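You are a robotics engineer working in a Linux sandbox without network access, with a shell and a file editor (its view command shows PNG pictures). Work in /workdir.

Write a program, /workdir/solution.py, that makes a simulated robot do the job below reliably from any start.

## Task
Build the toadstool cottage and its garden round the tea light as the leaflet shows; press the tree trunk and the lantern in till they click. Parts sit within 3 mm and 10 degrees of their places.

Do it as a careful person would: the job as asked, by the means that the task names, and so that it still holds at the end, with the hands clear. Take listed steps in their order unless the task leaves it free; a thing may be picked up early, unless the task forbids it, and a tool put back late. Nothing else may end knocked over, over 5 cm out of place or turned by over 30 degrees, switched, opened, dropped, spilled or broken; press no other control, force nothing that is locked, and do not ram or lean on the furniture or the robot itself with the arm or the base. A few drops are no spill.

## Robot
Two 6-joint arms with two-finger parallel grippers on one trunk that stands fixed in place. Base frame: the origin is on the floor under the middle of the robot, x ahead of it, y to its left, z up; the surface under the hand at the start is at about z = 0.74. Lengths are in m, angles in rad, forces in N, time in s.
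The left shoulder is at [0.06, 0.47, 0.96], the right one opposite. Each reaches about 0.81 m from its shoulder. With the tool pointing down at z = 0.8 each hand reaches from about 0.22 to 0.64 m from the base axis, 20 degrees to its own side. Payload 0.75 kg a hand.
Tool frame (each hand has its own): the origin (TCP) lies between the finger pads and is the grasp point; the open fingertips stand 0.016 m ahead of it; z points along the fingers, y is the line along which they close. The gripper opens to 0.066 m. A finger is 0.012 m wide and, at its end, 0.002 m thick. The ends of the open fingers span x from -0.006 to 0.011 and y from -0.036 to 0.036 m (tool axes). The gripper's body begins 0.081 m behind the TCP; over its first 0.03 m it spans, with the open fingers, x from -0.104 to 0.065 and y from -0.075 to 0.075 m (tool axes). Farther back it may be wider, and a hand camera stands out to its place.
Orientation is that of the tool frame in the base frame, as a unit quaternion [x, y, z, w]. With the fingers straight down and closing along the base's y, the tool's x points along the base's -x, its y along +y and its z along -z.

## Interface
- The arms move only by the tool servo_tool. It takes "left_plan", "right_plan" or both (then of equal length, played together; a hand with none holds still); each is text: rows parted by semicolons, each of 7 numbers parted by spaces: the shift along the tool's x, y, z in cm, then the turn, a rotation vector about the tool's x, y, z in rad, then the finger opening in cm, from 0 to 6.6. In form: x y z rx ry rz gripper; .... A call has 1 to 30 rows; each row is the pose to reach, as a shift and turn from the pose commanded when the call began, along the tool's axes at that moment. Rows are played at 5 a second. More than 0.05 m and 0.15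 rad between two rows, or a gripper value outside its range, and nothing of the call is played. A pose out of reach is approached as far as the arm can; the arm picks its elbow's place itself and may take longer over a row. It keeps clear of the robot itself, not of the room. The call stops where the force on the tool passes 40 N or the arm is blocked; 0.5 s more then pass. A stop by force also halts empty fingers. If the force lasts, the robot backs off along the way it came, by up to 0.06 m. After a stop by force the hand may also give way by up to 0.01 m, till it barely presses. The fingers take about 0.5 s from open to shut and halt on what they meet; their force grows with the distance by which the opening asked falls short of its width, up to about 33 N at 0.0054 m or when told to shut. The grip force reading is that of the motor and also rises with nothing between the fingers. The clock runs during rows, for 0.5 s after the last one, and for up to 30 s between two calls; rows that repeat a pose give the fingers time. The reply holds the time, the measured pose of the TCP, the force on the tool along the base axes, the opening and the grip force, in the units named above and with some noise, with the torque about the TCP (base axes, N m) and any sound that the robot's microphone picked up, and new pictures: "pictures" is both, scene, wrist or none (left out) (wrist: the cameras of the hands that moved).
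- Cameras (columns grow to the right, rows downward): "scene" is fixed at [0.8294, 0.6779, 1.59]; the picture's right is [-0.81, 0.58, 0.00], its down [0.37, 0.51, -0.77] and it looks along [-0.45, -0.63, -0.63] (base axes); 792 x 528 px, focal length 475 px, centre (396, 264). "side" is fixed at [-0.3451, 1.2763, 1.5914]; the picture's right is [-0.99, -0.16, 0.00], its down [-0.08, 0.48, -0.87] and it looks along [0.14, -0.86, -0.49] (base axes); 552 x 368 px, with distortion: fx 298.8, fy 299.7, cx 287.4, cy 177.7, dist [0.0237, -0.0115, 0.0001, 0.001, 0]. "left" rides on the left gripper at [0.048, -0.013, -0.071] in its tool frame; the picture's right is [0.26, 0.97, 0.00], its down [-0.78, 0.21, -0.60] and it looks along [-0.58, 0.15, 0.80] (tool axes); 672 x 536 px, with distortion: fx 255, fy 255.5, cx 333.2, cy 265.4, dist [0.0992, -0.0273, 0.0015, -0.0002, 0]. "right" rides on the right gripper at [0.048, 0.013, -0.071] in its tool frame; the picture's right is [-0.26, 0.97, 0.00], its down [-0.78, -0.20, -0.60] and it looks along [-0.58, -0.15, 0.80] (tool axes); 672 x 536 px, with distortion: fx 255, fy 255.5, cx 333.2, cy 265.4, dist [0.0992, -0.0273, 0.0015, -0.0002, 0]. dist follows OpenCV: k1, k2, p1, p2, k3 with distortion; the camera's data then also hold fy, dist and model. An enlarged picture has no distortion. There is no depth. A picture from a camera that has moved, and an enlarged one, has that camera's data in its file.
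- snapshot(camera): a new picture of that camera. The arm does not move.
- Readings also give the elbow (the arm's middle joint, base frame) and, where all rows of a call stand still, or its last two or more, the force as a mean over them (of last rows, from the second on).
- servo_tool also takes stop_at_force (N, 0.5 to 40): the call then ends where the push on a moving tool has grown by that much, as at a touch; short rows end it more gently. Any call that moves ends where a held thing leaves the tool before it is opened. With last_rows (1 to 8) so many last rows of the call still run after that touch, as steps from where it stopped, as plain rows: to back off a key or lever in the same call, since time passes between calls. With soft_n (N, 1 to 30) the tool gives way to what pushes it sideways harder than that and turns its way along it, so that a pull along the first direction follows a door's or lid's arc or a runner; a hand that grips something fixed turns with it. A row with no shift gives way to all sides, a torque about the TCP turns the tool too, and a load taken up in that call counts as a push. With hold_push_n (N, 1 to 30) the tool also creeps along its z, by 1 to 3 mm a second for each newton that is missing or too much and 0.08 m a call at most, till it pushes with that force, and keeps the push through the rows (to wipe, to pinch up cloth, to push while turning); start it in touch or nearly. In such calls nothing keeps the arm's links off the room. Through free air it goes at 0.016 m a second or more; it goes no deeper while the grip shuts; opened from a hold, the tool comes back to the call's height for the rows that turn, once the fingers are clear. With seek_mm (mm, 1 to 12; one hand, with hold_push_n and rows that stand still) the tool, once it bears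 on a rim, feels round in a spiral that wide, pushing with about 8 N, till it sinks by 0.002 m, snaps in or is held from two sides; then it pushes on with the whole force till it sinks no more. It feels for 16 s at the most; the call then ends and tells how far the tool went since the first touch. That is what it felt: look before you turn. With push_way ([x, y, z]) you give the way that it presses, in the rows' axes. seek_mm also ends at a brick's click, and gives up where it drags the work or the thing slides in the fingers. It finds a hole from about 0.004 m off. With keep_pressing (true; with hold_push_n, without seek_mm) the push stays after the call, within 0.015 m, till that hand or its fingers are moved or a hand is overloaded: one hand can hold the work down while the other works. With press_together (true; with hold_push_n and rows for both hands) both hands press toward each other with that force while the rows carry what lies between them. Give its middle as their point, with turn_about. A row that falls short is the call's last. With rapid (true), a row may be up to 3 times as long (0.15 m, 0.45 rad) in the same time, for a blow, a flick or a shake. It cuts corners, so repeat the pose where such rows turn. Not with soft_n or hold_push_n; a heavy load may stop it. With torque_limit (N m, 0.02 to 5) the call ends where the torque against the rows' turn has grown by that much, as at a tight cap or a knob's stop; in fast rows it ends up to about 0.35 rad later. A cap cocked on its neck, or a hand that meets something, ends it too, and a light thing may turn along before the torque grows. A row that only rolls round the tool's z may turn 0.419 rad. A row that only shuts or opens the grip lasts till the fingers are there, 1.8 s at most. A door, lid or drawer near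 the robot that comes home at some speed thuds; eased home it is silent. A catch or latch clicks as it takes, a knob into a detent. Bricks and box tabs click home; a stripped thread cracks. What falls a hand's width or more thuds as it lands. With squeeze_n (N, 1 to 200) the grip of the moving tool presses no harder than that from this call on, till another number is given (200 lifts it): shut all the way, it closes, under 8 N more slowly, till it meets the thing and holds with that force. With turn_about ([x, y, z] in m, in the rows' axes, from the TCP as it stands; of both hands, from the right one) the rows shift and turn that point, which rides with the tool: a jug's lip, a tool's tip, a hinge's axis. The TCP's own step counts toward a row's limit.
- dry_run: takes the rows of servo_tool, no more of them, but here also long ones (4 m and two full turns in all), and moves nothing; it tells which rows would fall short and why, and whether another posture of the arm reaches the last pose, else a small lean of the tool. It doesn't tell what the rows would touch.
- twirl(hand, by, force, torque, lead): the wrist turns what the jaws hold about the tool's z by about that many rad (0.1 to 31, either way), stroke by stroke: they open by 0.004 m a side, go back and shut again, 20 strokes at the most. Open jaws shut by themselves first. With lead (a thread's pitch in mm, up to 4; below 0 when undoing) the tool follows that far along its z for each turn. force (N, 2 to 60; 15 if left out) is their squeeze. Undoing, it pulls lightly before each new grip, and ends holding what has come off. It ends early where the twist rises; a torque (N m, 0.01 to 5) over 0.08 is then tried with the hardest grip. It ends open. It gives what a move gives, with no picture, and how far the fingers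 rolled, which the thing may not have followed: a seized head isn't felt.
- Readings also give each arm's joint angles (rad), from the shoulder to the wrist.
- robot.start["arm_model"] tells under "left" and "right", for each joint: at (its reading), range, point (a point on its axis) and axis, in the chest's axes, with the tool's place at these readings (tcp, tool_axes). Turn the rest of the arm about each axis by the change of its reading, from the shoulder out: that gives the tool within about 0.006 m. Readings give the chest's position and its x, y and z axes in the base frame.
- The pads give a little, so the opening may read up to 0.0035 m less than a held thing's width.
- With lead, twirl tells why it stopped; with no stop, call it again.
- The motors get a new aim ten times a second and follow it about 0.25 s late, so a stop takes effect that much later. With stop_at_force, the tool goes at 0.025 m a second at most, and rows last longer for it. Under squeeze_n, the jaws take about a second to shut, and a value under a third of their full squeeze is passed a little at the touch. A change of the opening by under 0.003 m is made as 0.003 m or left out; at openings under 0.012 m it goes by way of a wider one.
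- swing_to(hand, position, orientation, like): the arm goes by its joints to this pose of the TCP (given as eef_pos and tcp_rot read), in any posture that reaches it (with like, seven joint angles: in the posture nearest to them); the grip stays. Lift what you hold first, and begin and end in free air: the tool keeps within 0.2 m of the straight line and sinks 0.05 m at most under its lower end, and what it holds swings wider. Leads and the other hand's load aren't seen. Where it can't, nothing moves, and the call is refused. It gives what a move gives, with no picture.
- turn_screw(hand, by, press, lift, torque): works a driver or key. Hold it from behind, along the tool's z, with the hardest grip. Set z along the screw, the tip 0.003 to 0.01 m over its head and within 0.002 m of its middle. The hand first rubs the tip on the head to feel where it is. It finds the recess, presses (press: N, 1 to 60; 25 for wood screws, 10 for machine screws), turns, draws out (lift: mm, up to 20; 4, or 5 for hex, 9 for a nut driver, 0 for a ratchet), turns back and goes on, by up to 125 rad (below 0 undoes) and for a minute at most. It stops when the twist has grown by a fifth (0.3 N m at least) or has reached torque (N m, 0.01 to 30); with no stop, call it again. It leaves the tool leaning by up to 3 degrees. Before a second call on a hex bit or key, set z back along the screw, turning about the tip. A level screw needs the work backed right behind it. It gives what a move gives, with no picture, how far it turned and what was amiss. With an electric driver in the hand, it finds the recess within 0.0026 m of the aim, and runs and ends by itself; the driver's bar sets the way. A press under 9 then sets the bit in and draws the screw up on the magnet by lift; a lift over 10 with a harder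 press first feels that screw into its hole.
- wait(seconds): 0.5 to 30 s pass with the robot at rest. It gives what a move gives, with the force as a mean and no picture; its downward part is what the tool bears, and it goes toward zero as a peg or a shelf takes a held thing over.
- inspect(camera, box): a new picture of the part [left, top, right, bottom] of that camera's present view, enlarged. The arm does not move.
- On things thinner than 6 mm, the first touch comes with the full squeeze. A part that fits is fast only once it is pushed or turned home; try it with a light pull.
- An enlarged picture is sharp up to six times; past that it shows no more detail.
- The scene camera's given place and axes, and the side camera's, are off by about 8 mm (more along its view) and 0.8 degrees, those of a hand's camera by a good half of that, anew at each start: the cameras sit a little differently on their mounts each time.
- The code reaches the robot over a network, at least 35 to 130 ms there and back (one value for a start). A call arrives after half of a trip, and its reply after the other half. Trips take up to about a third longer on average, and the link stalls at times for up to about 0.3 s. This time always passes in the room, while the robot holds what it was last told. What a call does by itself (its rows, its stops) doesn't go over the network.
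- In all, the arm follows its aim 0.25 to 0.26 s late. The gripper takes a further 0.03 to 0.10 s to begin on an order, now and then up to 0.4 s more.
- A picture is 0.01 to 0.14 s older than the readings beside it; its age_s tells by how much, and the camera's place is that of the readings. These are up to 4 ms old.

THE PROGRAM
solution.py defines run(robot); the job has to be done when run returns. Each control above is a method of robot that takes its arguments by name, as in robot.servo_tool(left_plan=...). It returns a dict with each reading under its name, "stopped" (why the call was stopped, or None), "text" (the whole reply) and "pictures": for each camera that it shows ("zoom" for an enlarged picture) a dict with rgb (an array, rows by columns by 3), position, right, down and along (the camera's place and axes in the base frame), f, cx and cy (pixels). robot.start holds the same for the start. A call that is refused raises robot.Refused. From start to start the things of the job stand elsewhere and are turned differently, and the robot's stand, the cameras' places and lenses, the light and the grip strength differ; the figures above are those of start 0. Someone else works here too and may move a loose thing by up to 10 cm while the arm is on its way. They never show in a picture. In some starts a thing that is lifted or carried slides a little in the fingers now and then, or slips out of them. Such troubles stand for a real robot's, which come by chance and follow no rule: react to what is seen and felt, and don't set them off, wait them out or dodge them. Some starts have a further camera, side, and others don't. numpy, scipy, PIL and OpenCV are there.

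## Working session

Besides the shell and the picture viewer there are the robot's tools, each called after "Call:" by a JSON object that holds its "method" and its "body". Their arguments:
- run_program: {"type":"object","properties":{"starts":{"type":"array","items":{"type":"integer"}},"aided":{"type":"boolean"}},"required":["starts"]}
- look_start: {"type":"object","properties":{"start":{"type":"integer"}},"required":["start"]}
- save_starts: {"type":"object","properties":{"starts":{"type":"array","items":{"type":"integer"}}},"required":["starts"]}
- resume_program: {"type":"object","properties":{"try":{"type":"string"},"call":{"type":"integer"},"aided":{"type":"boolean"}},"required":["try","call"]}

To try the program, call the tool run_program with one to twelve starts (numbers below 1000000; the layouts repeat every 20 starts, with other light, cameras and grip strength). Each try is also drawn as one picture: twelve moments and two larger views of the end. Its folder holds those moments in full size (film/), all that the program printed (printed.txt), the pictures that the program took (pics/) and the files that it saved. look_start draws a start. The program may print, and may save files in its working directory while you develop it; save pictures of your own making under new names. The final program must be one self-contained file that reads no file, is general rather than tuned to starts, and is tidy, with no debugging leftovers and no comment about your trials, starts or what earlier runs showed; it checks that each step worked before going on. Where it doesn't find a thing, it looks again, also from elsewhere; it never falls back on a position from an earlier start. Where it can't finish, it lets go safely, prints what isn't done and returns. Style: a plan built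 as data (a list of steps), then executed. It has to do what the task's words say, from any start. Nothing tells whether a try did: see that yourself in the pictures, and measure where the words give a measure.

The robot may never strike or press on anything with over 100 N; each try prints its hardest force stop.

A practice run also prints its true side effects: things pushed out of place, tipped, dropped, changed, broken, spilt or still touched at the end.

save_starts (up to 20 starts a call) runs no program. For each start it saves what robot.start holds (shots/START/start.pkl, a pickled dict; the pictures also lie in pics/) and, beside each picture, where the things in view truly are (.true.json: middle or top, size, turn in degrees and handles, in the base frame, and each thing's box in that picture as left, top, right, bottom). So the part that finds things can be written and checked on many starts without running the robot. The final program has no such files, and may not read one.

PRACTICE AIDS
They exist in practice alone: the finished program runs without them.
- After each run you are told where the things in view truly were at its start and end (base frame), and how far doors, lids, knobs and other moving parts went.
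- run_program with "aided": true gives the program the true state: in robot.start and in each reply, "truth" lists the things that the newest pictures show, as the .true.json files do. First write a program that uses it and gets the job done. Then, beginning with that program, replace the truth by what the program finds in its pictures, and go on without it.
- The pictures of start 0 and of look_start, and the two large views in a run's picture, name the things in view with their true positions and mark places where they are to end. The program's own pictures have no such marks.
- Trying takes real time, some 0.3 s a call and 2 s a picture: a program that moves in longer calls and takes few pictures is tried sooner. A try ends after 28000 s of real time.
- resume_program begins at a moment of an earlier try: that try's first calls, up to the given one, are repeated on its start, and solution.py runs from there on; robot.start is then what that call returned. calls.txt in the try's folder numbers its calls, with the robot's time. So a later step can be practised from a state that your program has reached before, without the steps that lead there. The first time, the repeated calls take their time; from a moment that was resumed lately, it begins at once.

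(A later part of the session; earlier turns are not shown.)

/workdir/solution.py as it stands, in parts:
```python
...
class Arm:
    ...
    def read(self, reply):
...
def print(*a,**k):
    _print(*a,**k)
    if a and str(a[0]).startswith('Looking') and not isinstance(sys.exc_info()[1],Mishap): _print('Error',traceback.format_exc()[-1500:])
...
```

```bash
cd /workdir && cat src/k_crew.py src/h_arm.py
```

```text
# ---------------------------------------------------------------- two arms that move about and look

# For the left arm, mirrored for the right: x, y, and the tool's azimuth, tilt and roll in degrees.
SURVEY = [(0.3, 0.2, 60, 10, 60), (0.45, 0.25, 90, 25, 30), (0.55, 0.25, 30, 10, -60), (0.35, 0.35, -30, 10, -60),
          (0.3, 0.1, -60, 10, -30), (0.5, 0.05, -30, 40, 0), (0.55, 0.25, 0, 10, 60), (0.55, 0.35, -60, 10, 0),
          (0.5, 0.1, -120, 25, 0), (0.5, 0.15, -120, 10, 0), (0.4, 0.35, -120, 10, -60), (0.45, 0.4, -60, 40, 0)]
SURVEY_HEIGHT = 0.16
BASE_AREA = np.array([[0.33, -0.27], [0.72, 0.22]])
STOREY = 25 * MM            # the steps in which a way is raised till it is free
ARM_MARGIN = 35 * MM        # the room that one arm leaves the other


def column(aim, height):
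    """Aims that lead straight up, or as nearly so as the arm can, till the tool is at this height."""
    aims = [aim]
    while len(aims) < 14 and forward(aims[-1])[2, 3] + SHOULDER_HEIGHT - MAT_HEIGHT < height:
        T = forward(aims[-1])
        higher = backward(shifted(T, STOREY * UP))
        straight = np.isfinite(strain(higher)) and np.abs(higher - aims[-1]).max() < 0.3
        aims.append(higher if straight else aims[-1] - np.eye(6)[1] * STOREY / norm(T[:2, 3]))
    return aims


@cache
def outlooks():
    """Axes of the tool, each with a vector from its camera to a point that it sees well."""
    grid = np.meshgrid(np.arange(-180, 180, 20), (5, 20, 35, 50, 65), np.arange(-90, 91, 30), (-8, -35, -52), (0.12, 0.16, 0.2, 0.24, 0.29))
    *angles, sight, distance = (values.ravel() for values in grid)
    R = leaning(*np.multiply(angles, DEG))
    return R, (R @ spin(1, sight * DEG))[..., 2] * distance[:, None]


def promise(view, body, others):
    """The information on a body's pose that an enlarged picture from this view would give."""
    outline = visible_outline(view, body, others, 1.5)
    if outline is None:
        return np.zeros((6, 6))
    points, outward, _ = outline
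    J = np.c_[np.cross(points - body.T[:3, 3], outward), outward]
    return 0.05 * J.T @ J / (0.2 * MM) ** 2


def doubt_of(information):
    """How far the foot of a thing may be off, with some regard to its lean."""
    covariance = np.linalg.inv(information + certainty(5 * DEG, 3 * MM))
    return np.sqrt(np.diag(covariance) @ [0.015 ** 2, 0.015 ** 2, 0.003 ** 2, 1, 1, 1])


class Crew:
    def __init__(self, robot):
        self.arms = [Arm(robot, side) for side in ("left", "right")]
        self.world, self.surveys = World(), 0
        self.random = np.random.default_rng(0)

    def other(self, arm):
        return self.arms[arm is self.arms[0]]

    def is_free(self, arm, angles, margin, avoid=(), apart=ARM_MARGIN):
        """Whether the arm and its load have this much room at these readings, and stay so far apart from the other arm."""
        bodies = arm.bodies(angles, arm.opening if arm.held else WIDE_OPEN)
        tool = bodies[2].T
        bodies += [Body(arm.held.shape, tool @ arm.grip)] if arm.held else fingers(tool, 0.0)
        return (clears_stand(angles) and corners(*bodies)[:, 2].min() >= margin
                and room(bodies, self.world.around(tool[:3, 3], 0.25, [arm.held]), margin) >= margin
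                and room(bodies, [*self.other(arm).bodies(), *avoid], apart) >= apart)

    def way(self, arm, goal, apart):
        """Rows that rise from the arm's aim over whatever stands before the goal, and rows that go on from there."""
        for height in np.arange(0.05, 0.33, STOREY):
            up, down = column(arm.aim, height), column(goal, height)[::-1]
            if any(room(arm.bodies(aim + sag(aim)), self.other(arm).bodies(), apart) < apart for aim in up[1:] + down):
                break
            over = np.linspace(down[0], up[-1], int(1.5 * rows_between(np.array([up[-1], down[0]]))[0]) + 2)
            if all(self.is_free(arm, aim + sag(aim), 22 * MM, apart=apart) for aim in over):
                return eased(up), [*eased([up[-1], down[0]]), *eased(down)]
        raise NoWay(f"there is no free way for the {arm.side} arm")

    def steady(self, arm):
        """Makes the arm's aim known again after a stop, in free air."""
        if not arm.aim_known:
            arm.play([arm.aim, *eased(column(arm.aim, 0.17))])
            arm.swing(arm.aim)

    def follow(self, arm, aims, span=None, apart=ARM_MARGIN, **options):
        """Finds a way to the first of these aims and plays them; the fingers go to the span once they are clear."""
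        if np.isnan(aims).any():
            raise NoWay(f"a pose is out of the {arm.side} arm's reach")
        self.steady(arm)
        rise, rest = self.way(arm, aims[0], apart)
        if span not in (None, arm.span) and len(rise):
            arm.play(rise)
            rise = []
        arm.play([*rise, *rest, *aims[1:]], span, **options)

    def travel(self, arm, tool, axis=UP, **options):
        """Brings the tool to about this pose, coming down the axis."""
        self.follow(arm, arm.descent(tool, axis), **options)

    def park(self, arm):
        """Takes the arm to its rest; where room is short, the other arm goes first, or they pass more closely."""
        other = self.other(arm)
        for apart, mover in product((ARM_MARGIN, 22 * MM, 10 * MM), [arm] if other.held else [arm, other, arm]):
            if not (arm.rests or mover.rests):
                with suppress(NoWay):
                    self.follow(mover, [REST], apart=apart)
        if not arm.rests:
            raise NoWay(f"the {arm.side} arm has no way to its rest")

    def look(self, arm, points):
        """A wide picture and an enlarged one round these points."""
        view = arm.look()
        view.screens = view.screens + self.other(arm).bodies()
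        close = arm.enlarge(points)
        view.tints = close.tints = TINTS
        return [view, close]

    def watch(self, arm, body, first, avoid=()):
        """Takes the arm to where its camera adds most to what the first view tells of the body."""
        point, mount = apply(body.T, body.shape.centre * (1, 1, 0.7)), arm.calibration.mount
        others = self.world.screens(point, [body]) + self.other(arm).bodies()
        R, sights = outlooks()
        tools = np.tile(np.eye(4), (len(R), 1, 1))
        tools[:, :3, :3], tools[:, :3, 3] = R, point - sights - R @ mount[:3, 3]
        angles = arm.calibration.angles(tools)
        effort = 0.1 * strain(angles) + norm(sights) / 0.3
        rank = effort + (unit(sights) @ unit(point - first.eye)) ** 2 + self.random.random(len(R)) * 0.5
        chosen = np.nonzero(np.isfinite(rank) & (tools[:, 2, 3] > 0.03) & (point[2] - sights[:, 2] > 0.07))[0]
        for probe in apply(body.T, self.random.choice(body.shape.wire, 8)):
            rank[chosen] += 0.3 * np.any([other.hides(probe, point - sights[chosen]) for other in others], axis=0)
        for obstacle in [*self.other(arm).bodies(), *avoid]:
            local = inverse(obstacle.T) @ tools[chosen]
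            points = corners(*hand(np.eye(4), WIDE_OPEN)) @ np.swapaxes(local[:, :3, :3], 1, 2) + local[:, None, :3, 3]
            chosen = chosen[obstacle.shape.distance(points.reshape(-1, 3)).reshape(points.shape[:2]).min(1) > ARM_MARGIN]
        known, options = promise(first, body, others), []
        for i in chosen[np.argsort(rank[chosen])]:
            if self.is_free(arm, angles[i], 23 * MM, avoid):
                doubt = doubt_of(known + promise(arm.foresee(tools[i]), body, others))
                options.append((np.log(doubt) + 0.6 * effort[i], i))
                if len(options) == 40:
                    break
        for _, i in sorted(options):
            with suppress(NoWay):
                return self.follow(arm, [angles[i] - sag(angles[i])] * 4, WIDE_OPEN, pictures="wrist")
        raise NoWay(f"the {arm.side} arm has no place to look from")

    def measure(self, thing, views, doubt, earlier=()):
        """Fits a thing to new views and earlier ones, starting from about where it should be, and moves it there."""
        others, prior, middle = self.world.screens(thing.centre, [thing]), certainty(*doubt), pose(p=thing.shape.centre)
        best = fit_body(thing.shape, thing.T, [*earlier, *views], prior, others=others)
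        for k, step in enumerate(self.random.normal(size=(24, 6)) * np.repeat(doubt, 3)):
            if k < 6 or best.score < CLEAR:
                origin, scale, reaches = (thing.T, 1.5, (5, 3, 2, 1, 0.6)) if k % 2 else (best.T, 0.5, (2, 1, 0.6, 0.6))
                start = nudged(origin @ middle, step * scale) @ inverse(middle)
                best = max(best, fit_body(thing.shape, start, [*earlier, *views], prior, reaches, others, thing.T), key=evidence)
        if fit_body(thing.shape, best.T, views, certainty(0.3 * DEG, 0.2 * MM), (0.6,), others).score < DOUBTFUL:
            raise Mishap(f"the {thing.name} is not where it was expected")
        self.world.move(thing, thing.kind.nearest(best.T, thing.T))
        return best

    def anchor(self, views, thing):
        """Shifts the views from one camera till they show the thing just where it is."""
        others = self.world.screens(thing.centre, [thing])
        seen = fit_body(thing.shape, thing.T, views, certainty(0.1 * DEG, 0.5 * MM), (1, 0.6), others).T
        for view in views:
            view.T = thing.T @ inverse(seen) @ view.T

    def tour(self, arm):
        """Pictures from all over the arm's side of the mat; every later tour takes them from somewhat different places."""
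        views = []
        for entry in SURVEY:
            x, y, azimuth, tilt, roll = entry + self.random.uniform(-1, 1, 5) * (0.03, 0.04, 25, 5, 20) * (self.surveys > 0)
            R = leaning(-arm.sign * azimuth * DEG, tilt * DEG, -arm.sign * roll * DEG)
            aims = [backward(pose(R, np.array([x, -arm.sign * y, MAT_HEIGHT + SURVEY_HEIGHT + rise]) - arm.socket)) for rise in (0, 0.03, 0.06)]
            for aim in aims:
                if aim[2] > 0.4 and self.is_free(arm, aim + sag(aim), 22 * MM):
                    with suppress(NoWay):
                        self.follow(arm, [aim] * 3, WIDE_OPEN, pictures="wrist")
                        views.append(arm.look())
                        break
        self.park(arm)
        return [arm.locate(view) for view in views]

    def agree_on_origin(self, tours):
        """Makes both arms count the grid's cells from one origin, by where each of them sees the base."""
        worlds = World(), World()
        for world, views in zip(worlds, tours):
            world.find("base", 1, Volume(views, BASE_AREA, 0.025), views)
            if not world.things:
                raise Mishap("the base has not been found")
        apart = worlds[0].things[0].T[:3, 3] - worlds[1].things[0].T[:3, 3]
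        self.arms[1].calibration.shift(np.round(apart / CELL) * CELL * (1, 1, 0))
        for view in tours[1]:
            self.arms[1].locate(view)

    def survey(self):
        """Looks over the whole mat, and brings the world up to date."""
        tours = [self.tour(arm) for arm in self.arms]
        self.surveys += 1
        if not self.world.things:
            self.agree_on_origin(tours)
        views = tours[0] + tours[1]
        volume = Volume(views, WORKSPACE)
        if not self.world.things:
            mat = volume.mat()
            self.world = World(mat, volume.leaflets(mat[1, 0] + 0.01))
        self.world.update(volume, views)
        for view in views:
            view.blurs.clear()

# ---------------------------------------------------------------- an arm and its camera

SHOULDER_HEIGHT, MAT_HEIGHT = 0.96, 0.749           # above the floor; the mat's only roughly
ROW_SHIFT, ROW_TURN, MOST_ROWS = 0.04, 0.13, 30
REST = np.array([0.0, -0.3, 1.85, 0.0, 1.4, 0.0])
STIFFNESS = np.array([165.0, 335.0, 335.0, 60.0, 125.0, 60.0])      # of the joints, in N m per rad
STAND_EDGE = 0.128, -0.105      # x and z of the stand's upper front edge from a shoulder, with a margin
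PALM_OUTLINE = np.vstack([PALM.points, np.random.default_rng(0).permutation(PALM.wire)[:40]])
FOREARM_SHAPE = Shape([lathe("dark", [(38, -30, 0), (38, 300, 0)], count=8)])


class Mishap(Exception):
    """Something has not gone as planned."""


class NoWay(Mishap):
    """An arm can't get to a place, and hasn't moved."""


def sag(angles):
    """How far the joints would hang below their aims without friction."""
    return np.array([0, 0.041, 0.027, 0.15, 0.07, 0]) * levers(angles)


def friction(angles):
    """How far a moving joint trails its aim."""
    return np.array([0.0024, 0, 0.007, 0.0028, 0.0035, 0.0035]) + np.array([0, 0.028, 0, 0, 0, 0]) * levers(angles)


def clears_stand(angles):
    """Whether the hand keeps off the robot's own stand."""
    T = forward(angles)
    x, z = (T[..., k, :3] @ PALM_OUTLINE.T + T[..., k, 3:] for k in (0, 2))
    return ((x > STAND_EDGE[0]) | (z > STAND_EDGE[1])).all(-1)


def leaning(azimuth, tilt, roll=0.0):
    """The tool's axes when it points down, leaning toward the azimuth, with its camera behind at no roll."""
    return spin(2, azimuth) @ spin(1, -np.asarray(tilt)) @ np.diag([-1.0, 1.0, -1.0]) @ spin(2, roll)


def sideways(shift, axis):
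    return shift - axis * (shift @ axis)


def damped(shift, axis):
    """A correction that takes small misses for what they mostly are: the motors' chance."""
    aside = sideways(shift, axis)
    return shift - np.clip(0.35 * aside, -0.3 * MM, 0.3 * MM) - axis * np.clip(0.6 * shift @ axis, -1.2 * MM, 1.2 * MM)


def rows_between(angles):
    """How many rows each step from one set of angles to the next takes."""
    steps = differences(forward(angles[1:]), forward(angles[:-1]))
    return np.maximum(norm(steps[:, :3]) / ROW_TURN, norm(steps[:, 3:]) / ROW_SHIFT)


def eased(path):
    """Rows of angles along a polygon of angles, speeding up and slowing down gently."""
    if len(path) < 2:
        return []
    fine = np.vstack([path[0], *(np.linspace(a, b, 12)[1:] for a, b in zip(path, path[1:]))])
    length = np.r_[0, np.cumsum(rows_between(fine) + 1e-9)]
    count = int(np.ceil(length[-1])) + 2
    speeds = np.minimum(np.minimum(np.arange(1, count + 1), np.arange(count, 0, -1)), 3)
    while length[-1] * speeds.max() / speeds.sum() > 1:
        speeds = np.insert(speeds, len(speeds) // 2, speeds.max())
    stations = np.cumsum(speeds) / speeds.sum() * length[-1]
    return np.array([np.interp(stations, length, column) for column in fine.T]).T


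class Arm:
    def __init__(self, robot, side):
        self.robot, self.side = robot, side
        self.sign = 1 if side == "right" else -1
        self.socket = np.array([0.06, -0.47 * self.sign, SHOULDER_HEIGHT])      # the shoulder as the robot itself reckons
        self.held, self.grip, self.width = None, np.eye(4), 0.0     # the thing in the hand, its pose in the tool's frame
        self.heard = ""
        self.read(robot.start)
        self.aim, self.aim_known, self.span = self.angles.copy(), False, WIDE_OPEN
        self.pull = np.zeros(6)                                     # how far the aims lead the joints against friction
        self.senses = np.ones(6)                                    # in which the joints turn as the tool comes to its place
        mount = inverse(shifted(forward(self.angles), self.socket)) @ given_pose(robot.start["pictures"][side])
        self.calibration = Calibration(self.socket - MAT_HEIGHT * UP, mount)
        self.mat_colours = []

    def read(self, reply):
        turned = Rotation.from_quat(reply[self.side + "_tcp_rot"]).as_matrix()
        self.angles = backward(pose(turned, reply[self.side + "_eef_pos"] - self.socket))
        if np.isnan(self.angles).any():
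            self.angles = np.delete(reply[self.side + "_joint angles"], 2) * (self.sign, 1, 1, self.sign, 1, self.sign)
        self.opening = reply[self.side + "_opening"]
        self.force = np.array(reply.get(self.side + "_mean force", reply[self.side + "_ft_force"]))
        self.torque = np.array(reply[self.side + "_ft_torque"])
        self.reply, self.heard = reply, self.heard + str(reply.get("heard", ""))
        if self.held:
            self.held.T = self.tool @ self.grip

    def order(self, control, **arguments):
        """Calls one of the robot's moving controls."""
        try:
            self.read(control(**arguments))
        except self.robot.Refused as refusal:
            raise Mishap(f"a move of the {self.side} arm was refused: {refusal}") from refusal
        trouble = self.reply["stopped"] or ("out of reach" in self.reply["text"] and "a pose is out of reach")
        if trouble:
            self.aim, self.aim_known = self.angles - sag(self.angles), False
            raise Mishap(f"the {self.side} arm was stopped: {trouble}")

    @property
    def tool(self):
        return self.calibration.tool(self.angles)

    @property
    def holds(self):
        """Whether the thing that was taken is still between the fingers."""
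        return bool(self.held) and self.opening > min(self.width / 2, 5 * MM)

    @property
    def rests(self):
        return np.abs(self.aim - REST).max() < 0.1

    def bodies(self, angles=None, opening=None):
        """The fingers, the palm and the forearm at these readings."""
        angles = self.angles if angles is None else angles
        _, axes, points = chain(angles)
        forearm = self.calibration.shoulder @ pose(shortest_turn(UP, axes[3]), points[2])
        return [*hand(self.calibration.tool(angles), self.opening if opening is None else opening), Body(FOREARM_SHAPE, forearm)]

    def swing(self, aim):
        """Goes by the joints to an aim that is given outright, after which the arm's aim is known again."""
        T, a = shifted(forward(aim), self.socket), aim
        self.order(self.robot.swing_to, hand=self.side, position=T[:3, 3].tolist(),
                   orientation=Rotation.from_matrix(T[:3, :3]).as_quat().tolist(),
                   like=[self.sign * a[0], a[1], 0.0, a[2], self.sign * a[3], a[4], self.sign * a[5]])
        self.aim, self.aim_known = np.array(aim), True

    def play(self, aims, span=None, **options):
        """Plays rows of aims, with the fingers asked to this span."""
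        aims = np.vstack([self.aim, *aims])
        if np.isnan(aims).any():
            raise Mishap("a pose is out of reach")
        aims = np.vstack([np.linspace(a, b, int(rows / 1.08) + 2)[1:] for a, b, rows in zip(aims, aims[1:], rows_between(aims))])
        self.span = self.span if span is None else span
        for first in range(0, len(aims), MOST_ROWS):
            part, last = aims[first:first + MOST_ROWS], first + MOST_ROWS >= len(aims)
            steps = differences(inverse(forward(self.aim)) @ forward(part), np.eye(4))
            rows = np.c_[steps[:, 3:] * 100, steps[:, :3], np.full(len(part), self.span * 100)]
            plan = "; ".join(" ".join(f"{v:.5f}" for v in row) for row in rows)
            self.order(self.robot.servo_tool, **{self.side + "_plan": plan}, **options if last else {})
            for aim, limit in zip(part, friction(part)):
                self.aim, self.pull = aim, np.clip(self.pull + aim - self.aim, -limit, limit)

    def glide(self, shifts, point):
        """Aims that shift a point which rides with the tool, while the commanded turn stays as it is."""
        local, lag = apply(inverse(self.tool), point), self.aim - self.angles
        T = np.tile(forward(self.aim), (len(shifts), 1, 1))
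        for _ in range(3):
            tools = self.calibration.tool(backward(T) - lag)
            T[:, :3, 3] += (point + shifts - tools[:, :3, :3] @ local - tools[:, :3, 3]) @ self.calibration.shoulder[:3, :3]
        return backward(T)

    def heading(self, angles, shift):
        """How the joints turn from these readings when the tool is shifted."""
        tool = self.calibration.tool(angles)
        return self.calibration.angles(shifted(tool, shift)) - self.calibration.angles(tool)

    def take_up(self, senses):
        """How much farther the aims have to lead if the shoulder is to turn back, with the joints in these senses."""
        lead = senses * friction(self.aim) - self.pull
        return lead * (abs(lead[1]) > 0.008)

    def approach(self, aim, axis):
        """Rows that come down the axis to an aim from beyond the joints' friction, which then holds them back alike each time."""
        back = -self.senses * np.maximum(np.abs(20 * self.heading(aim, MM * axis)), 2 * friction(aim) + (0.007, 0.016, 0.012, 0, 0, 0))
        wrists = chain(np.array([aim, aim + back]))[2][:, -1]
        shares = [1, 1, 1, 0.75, 0.52, 0.35, 0.22, 0.12, 0.05, 0, 0, 0]
        return backward(np.array([shifted(forward(aim), (wrists[1] - wrists[0]) * share) for share in shares]))

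    def descent(self, tool, axis):
        """Rows that bring the tool down the axis to about this pose."""
        angles = self.calibration.angles(tool)
        if np.isnan(angles).any():
            raise NoWay(f"a pose is out of the {self.side} arm's reach")
        self.senses = np.where(self.heading(angles, -MM * axis) < 0, -1, 1)
        return self.approach(angles - sag(angles) + friction(angles) * self.senses, axis)[1:]

    def correct(self, twist, shift, point, axis):
        """Comes down the axis anew, turned about the point and shifted."""
        if twist.any():
            goal = pose(turn(twist), point + shift) @ shifted(self.tool, -point)
            aim = self.aim + self.calibration.angles(goal) - self.calibration.angles(self.tool)
        else:
            aim = self.glide(shift[None], point)[0]
        self.play(self.approach(aim + self.take_up(self.senses), axis))

    def settle(self, step, point, axis, tolerance):
        """Turns the tool about the point and shifts it by the step, over again till the readings tell that it has arrived."""
        local, goal, twist = apply(inverse(self.tool), point), point + step[3:], step[:3]
        for attempt in range(8):
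            self.correct(twist, damped(goal - point, axis), point, axis)
            point, twist = apply(self.tool, local), np.zeros(3)
            if norm(sideways(goal - point, axis)) < tolerance * (1 + 0.08 * attempt) and abs((goal - point) @ axis) < 3 * MM:
                break

    def slide(self, shift, point, pace=2 * MM, **options):
        """Goes straight by the shift."""
        count = int(norm(shift) / pace) + 1
        aims = self.glide(np.outer(np.minimum(np.arange(1, count + 3) / count, 1), shift), point)
        self.play(aims + self.take_up(np.clip((aims[-1] - self.aim) / 0.003, -1, 1)), **options)

    def press(self, force, point):
        """Loads each joint so that the tool, which is in touch, presses at the point with this force and no other."""
        T, axes, points = chain(self.angles)
        wanted = np.cross(axes, apply(T @ inverse(self.tool), point) - points) @ force
        present = -np.cross(axes, T[:3, 3] - points) @ self.force - axes @ self.torque
        self.play(self.aim + np.outer([0.35, 0.7, 1, 1, 1], 0.85 * (wanted - present) / STIFFNESS))

    def look(self):
        """A picture from the hand, located by the grid as far as that shows."""
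        if self.side not in self.reply["pictures"] or self.reply is self.robot.start:
            self.play([self.aim], pictures="wrist")
        picture = self.reply["pictures"].pop(self.side)
        expected, covariance = self.calibration.expect(self.angles)
        view = self.view = View(picture, expected)
        view.angles, view.opening, view.sighting = self.angles, self.opening, None
        doubt = np.sqrt(np.diag(covariance))
        found = fit_grid(view, (3 * doubt[:3].max() + 0.01, 3 * doubt[5] + 2 * MM))
        if found:
            view.sighting = Sighting(self.angles, *found[:2])
            self.calibration.learn(view.sighting)
            self.mat_colours.append(found[2])
        return self.locate(view)

    def foresee(self, tool):
        """The view, without a picture of its own, that the camera would have with the tool at this pose."""
        view = View(self.robot.start["pictures"][self.side], tool @ self.calibration.mount)
        view.screens = fingers(tool, self.opening)
        return view

    def locate(self, view):
        """Gives the view the pose that the grid and the calibration agree on."""
        view.T, covariance = self.calibration.expect(view.angles)
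        if view.sighting and view.sighting.placed:
            information, miss = view.sighting.information, difference(view.sighting.T, view.T)
            view.T = nudged(view.T, np.linalg.solve(np.linalg.inv(covariance) + information, information @ miss))
        if self.mat_colours:
            view.balance = MAT_COLOUR / np.median(self.mat_colours[:20], axis=0)
        view.tool = view.T @ inverse(self.calibration.mount)
        view.screens = fingers(view.tool, view.opening)
        return view

    def enlarge(self, points, border=1.25):
        """An enlarged picture round these points, from where the last picture was taken."""
        view = self.view
        pixels = view.project(np.reshape(points, (-1, 3)))
        middle, extent = (pixels.min(0) + pixels.max(0)) / 2, np.ptp(pixels, axis=0) * border
        size = view.size * np.clip((extent / view.size).max(), 1 / 6, 1)
        corner = np.clip(middle - size / 2, 0, view.size - size)
        box = np.r_[corner, corner + size].round().astype(int).tolist()
        picture = self.robot.inspect(camera=self.side, box=box)["pictures"]["zoom"]
        close = View(picture, view.T @ inverse(view.given) @ given_pose(picture))
        close.balance, close.screens = view.balance, view.screens
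        return close
```

```bash
cd /workdir && dev/go && dev/py -c "
import ast;ast.parse(open('solution.py').read());print('ok')" && wc solution.py
```

```text
2559 lines
ok
  2559  16086 131120 solution.py
```

Call:
{"method": "run_program", "body": {"starts": [46,47,52,55,56,58,59,43,49,51,45,40]}}

```text
start 46: the program ran to its end; ended at 2037 s after 905 calls; force stops 0; side effects: none; picture: runs/026_start46/film.png
truly, at the start (base frame, m): electric tea light middle [0.303, 0.262, 0.76], turned 97.0 degrees; cottage wall middle [0.332, 0.009, 0.774], turned 100.0 degrees; brown door panel middle [0.633, -0.183, 0.767], turned -75.0 degrees; blue window panel middle [0.441, 0.135, 0.759], turned 145.0 degrees; blue window panel middle [0.423, -0.331, 0.759], turned -46.0 degrees; red toadstool roof middle [0.5, -0.185, 0.774], turned -78.0 degrees; white roof spot middle [0.348, 0.285, 0.759], turned 98.0 degrees; white roof spot middle [0.508, 0.338, 0.759], turned -18.0 degrees; white roof spot middle [0.644, -0.095, 0.75], turned 95.0 degrees; white roof spot middle [0.425, 0.074, 0.759], turned -118.0 degrees; large tree tier middle [0.434, 0.308, 0.757], turned 44.0 degrees; medium tree tier middle [0.341, -0.171, 0.756], turned 7.0 degrees; small tree tier middle [0.5, 0.255, 0.761], turned -90.0 degrees; white fence middle [0.595, -0.165, 0.771], turned -90.0 degrees; white fence middle [0.595, -0.24, 0.771], turned -90.0 degrees; garden lantern middle [0.467, -0.315, 0.756], turned -34.0 degrees
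truly, at the end (base frame, m): electric tea light middle [0.537, 0.025, 0.785], turned -121.0 degrees; cottage wall middle [0.537, 0.024, 0.794], turned -90.0 degrees; brown door panel middle [0.513, 0.024, 0.794], turned -90.0 degrees; blue window panel middle [0.537, 0.048, 0.801], turned -180.0 degrees; red toadstool roof middle [0.537, 0.024, 0.837], turned 0.0 degrees; white roof spot middle [0.511, 0.024, 0.838], turned -59.0 degrees; white roof spot middle [0.538, 0.051, 0.837], turned -73.0 degrees; white roof spot middle [0.537, -0.003, 0.837], turned 72.0 degrees; white roof spot middle [0.564, 0.024, 0.837], turned -18.0 degrees; large tree tier middle [0.546, -0.053, 0.797], turned -9.0 degrees; medium tree tier middle [0.546, -0.053, 0.813], turned 70.0 degrees; small tree tier middle [0.546, -0.053, 0.833], turned -170.0 degrees; white fence middle [0.492, 0.062, 0.777], turned 62.0 degrees; white fence middle [0.483, -0.017, 0.777], turned -90.0 degrees; tree trunk middle [0.546, -0.054, 0.795], turned -46.0 degrees; garden lantern middle [0.5, -0.062, 0.787], turned -85.0 degrees
truly, parts that move: pink mailer right inner wall turns from 90 (shut) to 0 (open) degrees: 0 at the start, 0 to 0 on the way, 0 at the end; pink mailer right wall top turns from 90 (shut) to 0 (open) degrees: 0 at the start, 0 to 0 on the way, 0 at the end; pink mailer right front ear turns from 90 (shut) to 0 (open) degrees: -0 at the start, -0 to -0 on the way, -0 at the end; pink mailer right outer wall turns from 90 (shut) to 0 (open) degrees: -0 at the start, -0 to -0 on the way, -0 at the end
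.01 -0.06 -0.03] moved [-0.09  0.08 -0.13] lag [  0.24  17.59   4.38 -21.42  -1.46   4.52]
[871]   TEXT ['heard: snap'] {'heard': 'snap'}
[871]   press [-0.07 -0.02 -8.45] F [0.02 0.99 6.65] M [ 0.07 -0.03  0.  ] moved [-0.68 -0.52 -1.05] lag [  1.52  19.52   7.87 -30.29  -6.33   8.66]
[874]   slide right [-0.14  0.03 25.  ] short [-0.24  1.52  2.26] F [ 2.63  1.3  -2.35]
[877]   m277 lantern s=0.89 n=571 d( -0.1  -0.0  -0.3)mm (  0.1  -0.6   0.0)deg doubt 0.12
[877]     height -0.3 aside 0.07 turn 0.6
[877] SEATED lantern d( -0.1   0.0  -0.3)mm (  0.0  -0.6   0.0)deg
[905] CONFIRM ['tea light 0.00/0 0.0', 'door 0.71/20 1.2', 'window 0.00/0 0.0', 'window 0.00/0 0.0', 'spot 0.56/39 1.2', 'spot 0.65/56 1.6', 'spot 0.74/44 2.1', 'spot 0.48/33 1.3', 'large tier 0.00/0 0.0', 'medium tier 0.00/0 0.0', 'small tier 0.80/171 0.8', 'fence 0.60/181 0.2', 'fence 0.61/137 1.5', 'lantern 0.73/234 0.6']
[905] SURVEY new: [] lack [] moved []
The cottage and its garden are built.
[905] END real 2760
                                                                                                                                                                                                                                                                                                                                                                                                                                                                                                                                                                                                                                                                                                                                                                                                                                                                                                                                                                                                                                                                                                                                                                                                                                                                                                                                                                                                                                                          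                                                                                                  .

start 47: the program ran to its end; ended at 1805 s after 855 calls; force stops 0; side effects: none; picture: runs/026_start47/film.png
truly, at the start (base frame, m): electric tea light middle [0.268, -0.181, 0.764], turned 44.0 degrees; cottage wall middle [0.599, 0.251, 0.771], turned 86.0 degrees; brown door panel middle [0.472, 0.209, 0.767], turned 146.0 degrees; blue window panel middle [0.299, 0.207, 0.759], turned -44.0 degrees; blue window panel middle [0.369, 0.08, 0.759], turned 9.0 degrees; red toadstool roof middle [0.464, -0.153, 0.774], turned -106.0 degrees; white roof spot middle [0.387, 0.163, 0.759], turned 92.0 degrees; white roof spot middle [0.488, 0.366, 0.759], turned 143.0 degrees; white roof spot middle [0.597, 0.037, 0.75], turned -55.0 degrees; white roof spot middle [0.371, 0.352, 0.759], turned -23.0 degrees; large tree tier middle [0.396, 0.286, 0.757], turned -73.0 degrees; medium tree tier middle [0.337, -0.259, 0.756], turned -166.0 degrees; small tree tier middle [0.45, 0.305, 0.761], turned -90.0 degrees; white fence middle [0.545, -0.115, 0.771], turned -90.0 degrees; white fence middle [0.545, -0.19, 0.771], turned -90.0 degrees; tree trunk middle [0.545, -0.25, 0.788], turned -90.0 degrees
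truly, at the end (base frame, m): electric tea light middle [0.487, 0.074, 0.785], turned 124.0 degrees; cottage wall middle [0.488, 0.074, 0.794], turned -90.0 degrees; brown door panel middle [0.464, 0.074, 0.794], turned -90.0 degrees; blue window panel middle [0.488, 0.098, 0.801], turned 0.0 degrees; blue window panel middle [0.489, 0.049, 0.801], turned 0.0 degrees; red toadstool roof middle [0.489, 0.073, 0.837], turned -180.0 degrees; white roof spot middle [0.516, 0.073, 0.837], turned -130.0 degrees; white roof spot middle [0.462, 0.074, 0.837], turned 131.0 degrees; white roof spot middle [0.489, 0.046, 0.837], turned -107.0 degrees; white roof spot middle [0.489, 0.1, 0.837], turned -107.0 degrees; large tree tier middle [0.496, -0.004, 0.797], turned 70.0 degrees; medium tree tier middle [0.496, -0.004, 0.813], turned 110.0 degrees; small tree tier middle [0.496, -0.004, 0.833], turned -51.0 degrees; white fence middle [0.442, 0.111, 0.777], turned -118.0 degrees; white fence middle [0.434, 0.032, 0.777], turned -90.0 degrees; garden lantern middle [0.45, -0.012, 0.787], turned -68.0 degrees
 snap'] {'heard': 'snap'}
[821]   press [  0.1    0.06 -11.27] F [-3.17 -0.46  9.08] M [ 0.21 -0.07 -0.11] moved [-0.34 -0.4  -0.83] lag [ -2.69  32.25   1.98 -27.1   -1.11   4.26]
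[824]   slide right [-0.15 -0.01 25.  ] short [2.66 1.19 4.79] F [ 3.21  2.82 -2.97]
[827]   m273 lantern s=0.91 n=419 d(  0.3  -0.2   0.6)mm ( -0.4   0.4  -0.0)deg doubt 0.13
[827]     height 0.1 aside 0.17 turn 0.3
[827] SEATED lantern d(  0.1  -0.1   0.1)mm ( -0.1   0.3   0.0)deg
[855] CONFIRM ['tea light 0.00/0 0.0', 'door 0.57/35 1.3', 'window 0.00/0 0.0', 'window 0.00/0 0.0', 'spot 0.70/81 2.1', 'spot 0.78/80 2.4', 'spot 0.76/84 2.1', 'spot 0.81/95 1.9', 'large tier 0.00/0 0.0', 'medium tier 0.00/0 0.0', 'small tier 0.73/200 0.8', 'fence 0.52/80 1.0', 'fence 0.69/141 0.6', 'lantern 0.75/153 1.2']
[855] SURVEY new: [] lack [] moved [('rack', 1.7), ('trunk', 1.8), ('large tier', 1.7), ('medium tier', 1.7), ('small tier', 1.6), ('lantern', 1.8)]
The cottage and its garden are built.
[855] END real 2694
                                                                                                                                                                                                                                                                                                                                                                                                                                                                                                                                                                                                                                                                                                                                                                                                                                                                                                                                                                                                                                                                                                                                                                                                                                                                                                                                                                                                                                                                                                                                                            .

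start 52: the program ran to its end; ended at 1939 s after 874 calls; force stops 0; side effects: none; picture: runs/026_start52/film.png
truly, at the start (base frame, m): electric tea light middle [0.304, 0.234, 0.761], turned -51.0 degrees; cottage wall middle [0.641, 0.341, 0.77], turned 30.0 degrees; brown door panel middle [0.38, -0.199, 0.767], turned 99.0 degrees; blue window panel middle [0.382, 0.194, 0.759], turned 40.0 degrees; blue window panel middle [0.42, -0.321, 0.759], turned 109.0 degrees; red toadstool roof middle [0.488, -0.164, 0.774], turned -102.0 degrees; white roof spot middle [0.621, 0.135, 0.759], turned -179.0 degrees; white roof spot middle [0.441, 0.099, 0.759], turned 3.0 degrees; white roof spot middle [0.576, 0.153, 0.761], turned 27.0 degrees; white roof spot middle [0.542, 0.343, 0.75], turned 70.0 degrees; large tree tier middle [0.401, 0.309, 0.757], turned -27.0 degrees; medium tree tier middle [0.417, -0.051, 0.756], turned -136.0 degrees; small tree tier middle [0.5, 0.255, 0.761], turned -90.0 degrees; white fence middle [0.595, -0.165, 0.771], turned -90.0 degrees; white fence middle [0.595, -0.24, 0.771], turned -90.0 degrees; tree trunk middle [0.595, -0.3, 0.788], turned -90.0 degrees
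truly, at the end (base frame, m): electric tea light middle [0.537, 0.024, 0.785], turned 91.0 degrees; cottage wall middle [0.538, 0.023, 0.794], turned -90.0 degrees; brown door panel middle [0.514, 0.024, 0.794], turned -90.0 degrees; blue window panel middle [0.539, 0.047, 0.801], turned 0.0 degrees; blue window panel middle [0.539, -0.001, 0.801], turned -180.0 degrees; red toadstool roof middle [0.539, 0.024, 0.837], turned 180.0 degrees; white roof spot middle [0.566, 0.024, 0.837], turned 105.0 degrees; white roof spot middle [0.512, 0.024, 0.837], turned 50.0 degrees; white roof spot middle [0.539, 0.051, 0.837], turned 107.0 degrees; large tree tier middle [0.546, -0.054, 0.797], turned -50.0 degrees; medium tree tier middle [0.546, -0.054, 0.813], turned -170.0 degrees; small tree tier middle [0.546, -0.055, 0.833], turned -170.0 degrees; white fence middle [0.492, 0.062, 0.777], turned -118.0 degrees; white fence middle [0.484, -0.019, 0.777], turned -90.0 degrees; tree trunk middle [0.546, -0.054, 0.795], turned -82.0 degrees; garden lantern middle [0.5, -0.062, 0.787], turned 158.0 degrees
.08 -0.17] lag [  3.53  25.79  18.7  -18.29  -4.15   6.94]
[841]   TEXT ['heard: snap'] {'heard': 'snap'}
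[841]   press [  0.01  -0.01 -11.27] F [-1.16  0.6  11.84] M [-0.12 -0.14 -0.11] moved [-1.04  0.56 -0.87] lag [  3.7   33.88  20.45 -13.77  -3.39  -3.21]
[844]   slide left [-0.19  0.04 25.  ] short [ 3.4  -2.61 15.19] F [ 2.86 -4.63 -2.75]
[847]   m272 lantern s=0.87 n=518 d(  0.4  -0.3   0.1)mm (  0.0  -0.1   0.0)deg doubt 0.14
[847]     height 0.1 aside 0.07 turn 0.1
[847] SEATED lantern d( -0.1  -0.0   0.1)mm (  0.1  -0.1   0.0)deg
[874] CONFIRM ['tea light 0.00/0 0.0', 'door 0.66/18 0.9', 'window 0.00/0 0.0', 'window 0.00/0 0.0', 'spot 0.76/87 2.1', 'spot 0.69/85 1.7', 'spot 0.72/45 1.6', 'spot 0.41/74 2.1', 'large tier 0.00/0 0.0', 'medium tier 0.00/0 0.0', 'small tier 0.76/149 1.6', 'fence 0.55/141 0.9', 'fence 0.65/124 0.5', 'lantern 0.73/160 1.0']
[874] SURVEY new: [] lack [] moved [('spot', 1.6), ('spot', 1.7)]
The cottage and its garden are built.
[874] END real 2795
                                                                                                                                                                                                                                                                                                                                                                                                                                                                                                                                                                                                                                                                                                                                                                                                                                                                                                                                                                                                                                                                                                                                                                                                                                                                                                                                                                                                                                                                                                                                                            .

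start 55: the program ran to its end; ended at 2297 s after 1016 calls; force stops 0; side effects: none; picture: runs/026_start55/film.png
truly, at the start (base frame, m): electric tea light middle [0.305, -0.164, 0.761], turned 13.0 degrees; cottage wall middle [0.658, 0.271, 0.77], turned 12.0 degrees; brown door panel middle [0.427, 0.272, 0.767], turned -3.0 degrees; blue window panel middle [0.535, -0.131, 0.759], turned -76.0 degrees; blue window panel middle [0.484, 0.198, 0.759], turned 15.0 degrees; red toadstool roof middle [0.516, -0.213, 0.774], turned 172.0 degrees; white roof spot middle [0.45, 0.304, 0.759], turned 81.0 degrees; white roof spot middle [0.329, 0.149, 0.759], turned -156.0 degrees; white roof spot middle [0.541, 0.198, 0.759], turned -172.0 degrees; white roof spot middle [0.644, -0.105, 0.75], turned 141.0 degrees; large tree tier middle [0.536, 0.351, 0.754], turned 133.0 degrees; medium tree tier middle [0.4, 0.052, 0.756], turned 129.0 degrees; small tree tier middle [0.5, 0.255, 0.761], turned -90.0 degrees; white fence middle [0.595, -0.165, 0.771], turned -90.0 degrees; white fence middle [0.595, -0.24, 0.771], turned -90.0 degrees; tree trunk middle [0.595, -0.3, 0.788], turned -90.0 degrees
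truly, at the end (base frame, m): electric tea light middle [0.537, 0.024, 0.785], turned -109.0 degrees; cottage wall middle [0.538, 0.024, 0.794], turned -90.0 degrees; brown door panel middle [0.514, 0.024, 0.794], turned -90.0 degrees; blue window panel middle [0.538, 0.048, 0.801], turned 0.0 degrees; red toadstool roof middle [0.539, 0.025, 0.837], turned -90.0 degrees; white roof spot middle [0.512, 0.025, 0.837], turned 103.0 degrees; white roof spot middle [0.539, -0.002, 0.837], turned 140.0 degrees; white roof spot middle [0.539, 0.052, 0.837], turned -41.0 degrees; white roof spot middle [0.566, 0.025, 0.837], turned 131.0 degrees; large tree tier middle [0.546, -0.054, 0.797], turned -50.0 degrees; medium tree tier middle [0.546, -0.054, 0.813], turned 150.0 degrees; small tree tier middle [0.546, -0.053, 0.833], turned -169.0 degrees; white fence middle [0.492, 0.062, 0.777], turned -118.0 degrees; white fence middle [0.484, -0.018, 0.777], turned -90.0 degrees; garden lantern middle [0.5, -0.062, 0.787], turned 154.0 degrees; pink mailer right inner wall middle [0.445, 0.676, 0.741], turned to 0.0 degrees (shut 90.0, open 0.0)
truly, parts that move: pink mailer right inner wall turns from 90 (shut) to 0 (open) degrees: 0 at the start, 0 to 0 on the way, 0 at the end
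.52] M [ 0.   -0.03  0.02] moved [-1.79  0.71 -0.97] lag [-2.24 23.4   8.74 22.9  -0.49  1.32]
[985]   slide right [-0.08 -0.03 25.  ] short [ 0.58 -0.5   5.06] F [ 2.25  2.55 -2.67]
[988]   m288 base s=0.78 n=174 d(  0.1   0.6   0.5)mm (  0.0   0.4   0.2)deg doubt 0.26
[988]   m289 lantern s=0.86 n=453 d(  0.5   0.5   1.0)mm ( -0.0   0.7   0.0)deg doubt 0.15
[988]     height 0.3 aside 0.11 turn 0.3
[988] SEATED lantern d(  0.1  -0.0   0.3)mm ( -0.0   0.3  -0.0)deg
[1016] CONFIRM ['tea light 0.00/0 0.0', 'door 0.55/34 1.6', 'window 0.00/0 0.0', 'window 0.04/9 0.4', 'spot 0.67/82 0.9', 'spot 0.73/74 1.3', 'spot 0.70/73 1.3', 'spot 0.52/75 1.5', 'large tier 0.00/0 0.0', 'medium tier 0.00/0 0.0', 'small tier 0.72/165 0.7', 'fence 0.59/176 0.7', 'fence 0.67/174 0.9', 'lantern 0.70/203 0.5']
[1016] SURVEY new: [] lack [] moved [('block', 2.3), ('spot', 1.6), ('spot', 1.6), ('spot', 1.7), ('medium tier', 1.6), ('small tier', 1.8)]
The cottage and its garden are built.
[1016] END real 3066
                                                                                                                                                                                                                                                                                                                                                                                                                                                                                                                                                                                                                                                                                                                                                                                                                                                                                                                                                                                                                                                                                                                                                                                                                                                                                                                                                                                                                                                          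                                                                                                  .

start 56: the program ran to its end; ended at 3075 s after 1415 calls; force stops 0; side effects: none; picture: runs/026_start56/film.png
truly, at the start (base frame, m): electric tea light middle [0.386, 0.401, 0.761], turned 62.0 degrees; cottage wall middle [0.537, 0.362, 0.774], turned -94.0 degrees; brown door panel middle [0.348, -0.035, 0.767], turned 69.0 degrees; blue window panel middle [0.337, 0.125, 0.759], turned 46.0 degrees; blue window panel middle [0.41, -0.17, 0.759], turned 20.0 degrees; red toadstool roof middle [0.5, -0.135, 0.774], turned -78.0 degrees; white roof spot middle [0.417, 0.321, 0.759], turned -174.0 degrees; white roof spot middle [0.367, 0.239, 0.759], turned -143.0 degrees; white roof spot middle [0.638, 0.277, 0.75], turned 148.0 degrees; white roof spot middle [0.434, -0.051, 0.759], turned 141.0 degrees; large tree tier middle [0.4, 0.041, 0.757], turned 130.0 degrees; medium tree tier middle [0.457, -0.25, 0.756], turned -161.0 degrees; small tree tier middle [0.5, 0.305, 0.761], turned -90.0 degrees; white fence middle [0.595, -0.115, 0.771], turned -90.0 degrees; white fence middle [0.595, -0.19, 0.771], turned -90.0 degrees; tree trunk middle [0.595, -0.25, 0.788], turned -90.0 degrees
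truly, at the end (base frame, m): electric tea light middle [0.542, 0.07, 0.785], turned -59.0 degrees; cottage wall middle [0.544, 0.069, 0.794], turned -91.0 degrees; brown door panel middle [0.52, 0.07, 0.794], turned -91.0 degrees; blue window panel middle [0.545, 0.093, 0.801], turned -1.0 degrees; red toadstool roof middle [0.544, 0.069, 0.837], turned -1.0 degrees; white roof spot middle [0.517, 0.07, 0.837], turned -164.0 degrees; white roof spot middle [0.543, 0.042, 0.837], turned 106.0 degrees; white roof spot middle [0.545, 0.096, 0.837], turned -141.0 degrees; white roof spot middle [0.571, 0.069, 0.837], turned 129.0 degrees; large tree tier middle [0.512, -0.093, 0.757], turned -180.0 degrees; medium tree tier middle [0.458, -0.251, 0.756], turned -161.0 degrees; small tree tier middle [0.501, 0.304, 0.761], turned -90.0 degrees; white fence middle [0.596, -0.116, 0.771], turned -90.0 degrees; white fence middle [0.596, -0.191, 0.771], turned -90.0 degrees; tree trunk middle [0.549, -0.008, 0.795], turned -90.0 degrees; garden lantern middle [0.396, -0.292, 0.752], turned -113.0 degrees
[1399]   look left NO GRID
[1400]   m406 trunk s=0.79 n=149 d(  0.5   0.4  -0.5)mm ( -0.1   0.0  -0.0)deg doubt 0.47
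[1400]   m407 large tier s=0.86 n=418 d(  0.1  -0.0  -0.1)mm ( -0.0  -0.0  -0.2)deg doubt 0.10
[1400]     height 49.5 aside 1.21 turn 0.2
[1404]   settle right d(  1.2  -0.0  -3.0)mm (  0.0   0.0   0.0)deg x4 left [ 0.18 -0.4  -1.36]
[1407]   look left NO GRID
[1408]   m408 trunk s=0.82 n=150 d(  0.2   0.1  -0.3)mm (  0.5  -0.8  -0.0)deg doubt 0.45
[1408]   m409 large tier s=0.88 n=406 d(  0.1   0.1  -0.2)mm ( -0.0  -0.2   0.0)deg doubt 0.09
[1408]     height 47.2 aside 1.42 turn 0.7
[1411]   TEXT ['stopped in row 4 (right hand): the held thing left the tool; the commanded pose is now the measured one'] {}
Looking anew, as the right arm was stopped: stopped in row 4 (right hand): the held thing left the tool; the commanded pose is now the measured one.
  File "solution.py", line 2380, in work
    self.survey()
    
 RuntimeError('too many rounds')
[1415] END real 4247
                                                                                                                                                                                                                                                                                                                                                                                                                                                                                                                                                                                                                                                                                                                                                                                                                                                                                                                                                                                                                                                                                                                                                                                                                                                                                                                                                                                                                                                                                                                                                            .

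start 58: the program ran to its end; ended at 2603 s after 1201 calls; force stops 0; side effects: none; picture: runs/026_start58/film.png
truly, at the start (base frame, m): electric tea light middle [0.376, -0.286, 0.764], turned 75.0 degrees; cottage wall middle [0.332, 0.152, 0.774], turned -85.0 degrees; brown door panel middle [0.454, 0.162, 0.767], turned 176.0 degrees; blue window panel middle [0.632, 0.158, 0.759], turned 177.0 degrees; blue window panel middle [0.361, 0.024, 0.759], turned -117.0 degrees; red toadstool roof middle [0.473, -0.192, 0.774], turned -138.0 degrees; white roof spot middle [0.614, 0.251, 0.761], turned 119.0 degrees; white roof spot middle [0.313, 0.039, 0.75], turned 9.0 degrees; white roof spot middle [0.393, 0.143, 0.759], turned 178.0 degrees; white roof spot middle [0.42, 0.322, 0.759], turned -36.0 degrees; large tree tier middle [0.431, 0.237, 0.757], turned 26.0 degrees; medium tree tier middle [0.308, -0.117, 0.754], turned -91.0 degrees; small tree tier middle [0.5, 0.255, 0.761], turned -90.0 degrees; white fence middle [0.595, -0.165, 0.771], turned -90.0 degrees; white fence middle [0.595, -0.24, 0.771], turned -90.0 degrees; tree trunk middle [0.595, -0.3, 0.788], turned -90.0 degrees
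truly, at the end (base frame, m): electric tea light middle [0.538, 0.025, 0.785], turned -161.0 degrees; cottage wall middle [0.538, 0.024, 0.794], turned -90.0 degrees; brown door panel middle [0.514, 0.023, 0.794], turned -90.0 degrees; blue window panel middle [0.538, 0.048, 0.801], turned -179.0 degrees; blue window panel middle [0.538, 0.0, 0.801], turned 0.0 degrees; red toadstool roof middle [0.539, 0.025, 0.837], turned -180.0 degrees; white roof spot middle [0.538, 0.051, 0.837], turned -140.0 degrees; white roof spot middle [0.565, 0.025, 0.837], turned -17.0 degrees; white roof spot middle [0.539, -0.002, 0.837], turned 107.0 degrees; white roof spot middle [0.512, 0.025, 0.838], turned 6.0 degrees; large tree tier middle [0.545, -0.053, 0.797], turned -10.0 degrees; medium tree tier middle [0.545, -0.053, 0.813], turned 149.0 degrees; small tree tier middle [0.545, -0.053, 0.833], turned -9.0 degrees; white fence middle [0.492, 0.063, 0.777], turned -119.0 degrees; white fence middle [0.483, -0.017, 0.777], turned -91.0 degrees; tree trunk middle [0.545, -0.054, 0.795], turned -91.0 degrees
167]   press [  0.17   0.05 -16.91] F [ 2.08  1.52 11.97] M [ 0.04 -0.09  0.07] moved [-0.74  0.94 -4.2 ] lag [ 0.47 33.48 18.06 33.51  3.14  1.71]
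[1170]   slide right [-0.1  -0.03 25.  ] short [ 3.62  4.14 11.59] F [ 2.35  3.76 -2.57]
[1173]   m330 base s=0.77 n=198 d( -0.2  -0.6   0.2)mm (  0.1  -0.2  -0.4)deg doubt 0.15
[1173]   m331 lantern s=0.92 n=402 d( -0.6  -0.6   0.3)mm ( -0.2   0.8   0.0)deg doubt 0.14
[1173]     height 0.3 aside 0.14 turn 1.1
[1173] SEATED lantern d(  0.1  -0.1   0.3)mm ( -0.3   1.1   0.0)deg
[1201] CONFIRM ['tea light 0.00/0 0.0', 'door 0.57/79 1.6', 'window 0.00/0 0.0', 'window 0.00/0 0.0', 'spot 0.73/92 0.9', 'spot 0.72/94 0.7', 'spot 0.74/76 1.0', 'spot 0.59/68 0.8', 'large tier 0.00/0 0.0', 'medium tier 0.00/0 0.0', 'small tier 0.73/180 0.4', 'fence 0.56/163 0.7', 'fence 0.67/196 0.7', 'lantern 0.74/206 0.9']
[1201] SURVEY new: [] lack [] moved [('block', 1.6), ('spot', 1.6), ('spot', 1.7)]
The cottage and its garden are built.
[1201] END real 3365
                                                                                                                                                                                                                                                                                                                                                                                                                                                                                                                                                                                                                                                                                                                                                                                                                                                                                                                                                                                                                                                                                                                                                                                                                                                                                                                                                                                                                                                                                                                                                            .

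start 59: the program ran to its end; ended at 2781 s after 1195 calls; force stops 0; side effects: none; picture: runs/026_start59/film.png
truly, at the start (base frame, m): electric tea light middle [0.619, 0.16, 0.764], turned -78.0 degrees; cottage wall middle [0.631, 0.04, 0.774], turned -93.0 degrees; brown door panel middle [0.566, 0.242, 0.767], turned -93.0 degrees; blue window panel middle [0.656, 0.284, 0.747], turned 39.0 degrees; blue window panel middle [0.301, 0.011, 0.75], turned -94.0 degrees; red toadstool roof middle [0.45, -0.181, 0.774], turned -38.0 degrees; white roof spot middle [0.475, 0.404, 0.75], turned -103.0 degrees; white roof spot middle [0.324, 0.215, 0.759], turned -28.0 degrees; white roof spot middle [0.5, 0.267, 0.759], turned -11.0 degrees; white roof spot middle [0.309, 0.158, 0.75], turned -47.0 degrees; large tree tier middle [0.42, 0.281, 0.757], turned 127.0 degrees; medium tree tier middle [0.514, -0.289, 0.756], turned -179.0 degrees; small tree tier middle [0.5, 0.305, 0.761], turned -90.0 degrees; white fence middle [0.595, -0.115, 0.771], turned -90.0 degrees; white fence middle [0.595, -0.19, 0.771], turned -90.0 degrees; tree trunk middle [0.595, -0.25, 0.788], turned -90.0 degrees
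truly, at the end (base frame, m): electric tea light middle [0.537, 0.074, 0.785], turned -76.0 degrees; cottage wall middle [0.538, 0.073, 0.794], turned -91.0 degrees; brown door panel middle [0.514, 0.073, 0.794], turned -91.0 degrees; blue window panel middle [0.538, 0.097, 0.801], turned -1.0 degrees; blue window panel middle [0.538, 0.048, 0.801], turned -1.0 degrees; red toadstool roof middle [0.538, 0.073, 0.837], turned -1.0 degrees; white roof spot middle [0.511, 0.074, 0.837], turned -106.0 degrees; white roof spot middle [0.539, 0.1, 0.837], turned -108.0 degrees; white roof spot middle [0.538, 0.046, 0.837], turned -74.0 degrees; white roof spot middle [0.565, 0.072, 0.837], turned 100.0 degrees; large tree tier middle [0.546, -0.005, 0.797], turned -51.0 degrees; small tree tier middle [0.546, -0.005, 0.833], turned 150.0 degrees; white fence middle [0.492, 0.111, 0.777], turned -118.0 degrees; white fence middle [0.483, 0.031, 0.777], turned -90.0 degrees; garden lantern middle [0.499, -0.013, 0.787], turned -96.0 degrees; pink mailer right inner wall middle [0.445, 0.726, 0.741], turned to 0.0 degrees (shut 90.0, open 0.0)
truly, parts that move: pink mailer right inner wall turns from 90 (shut) to 0 (open) degrees: 0 at the start, 0 to 0 on the way, 0 at the end
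 -0.06] moved [ 0.   0.  -0.2] lag [  2.94  27.48  12.55 -22.61  -3.32   4.69]
[1162]   TEXT ['heard: snap'] {'heard': 'snap'}
[1162]   press [  0.09   0.09 -11.27] F [ 0.73 -0.27  9.84] M [ 0.06 -0.04 -0.01] moved [-0.06 -0.15 -0.17] lag [  4.57  32.84  19.82 -21.5   -3.9    3.9 ]
[1165]   slide right [-0.1   0.02 25.  ] short [1.08 2.12 7.52] F [ 5.46  3.75 -2.88]
[1168]   m320 lantern s=0.87 n=528 d( -0.0   0.1   0.8)mm ( -0.4   0.5   0.0)deg doubt 0.13
[1168]     height 0.4 aside 0.07 turn 0.3
[1168] SEATED lantern d( -0.0   0.1   0.4)mm ( -0.0   0.3   0.0)deg
[1195] CONFIRM ['tea light 0.00/0 0.0', 'door 0.53/32 1.8', 'window 0.00/0 0.0', 'window 0.21/18 0.5', 'spot 0.71/86 0.9', 'spot 0.73/77 1.8', 'spot 0.56/61 2.6', 'spot 0.78/79 1.4', 'large tier 0.00/0 0.0', 'medium tier 0.00/0 0.0', 'small tier 0.76/172 1.0', 'fence 0.59/136 0.4', 'fence 0.65/178 0.8', 'lantern 0.76/217 0.7']
[1195] SURVEY new: [] lack [] moved []
The cottage and its garden are built.
[1195] END real 3551
                                                                                                                                                                                                                                                                                                                                                                                                                                                                                                                                                                                                                                                                                                                                                                                                                                                                                                                                                                                                                                                                                                                                                                                                                                                                                                                                                                                                                                                          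                                                                                                  .

start 43: the program ran to its end; ended at 1949 s after 905 calls; force stops 1, the hardest at 40 N; side effects: none; picture: runs/026_start43/film.png
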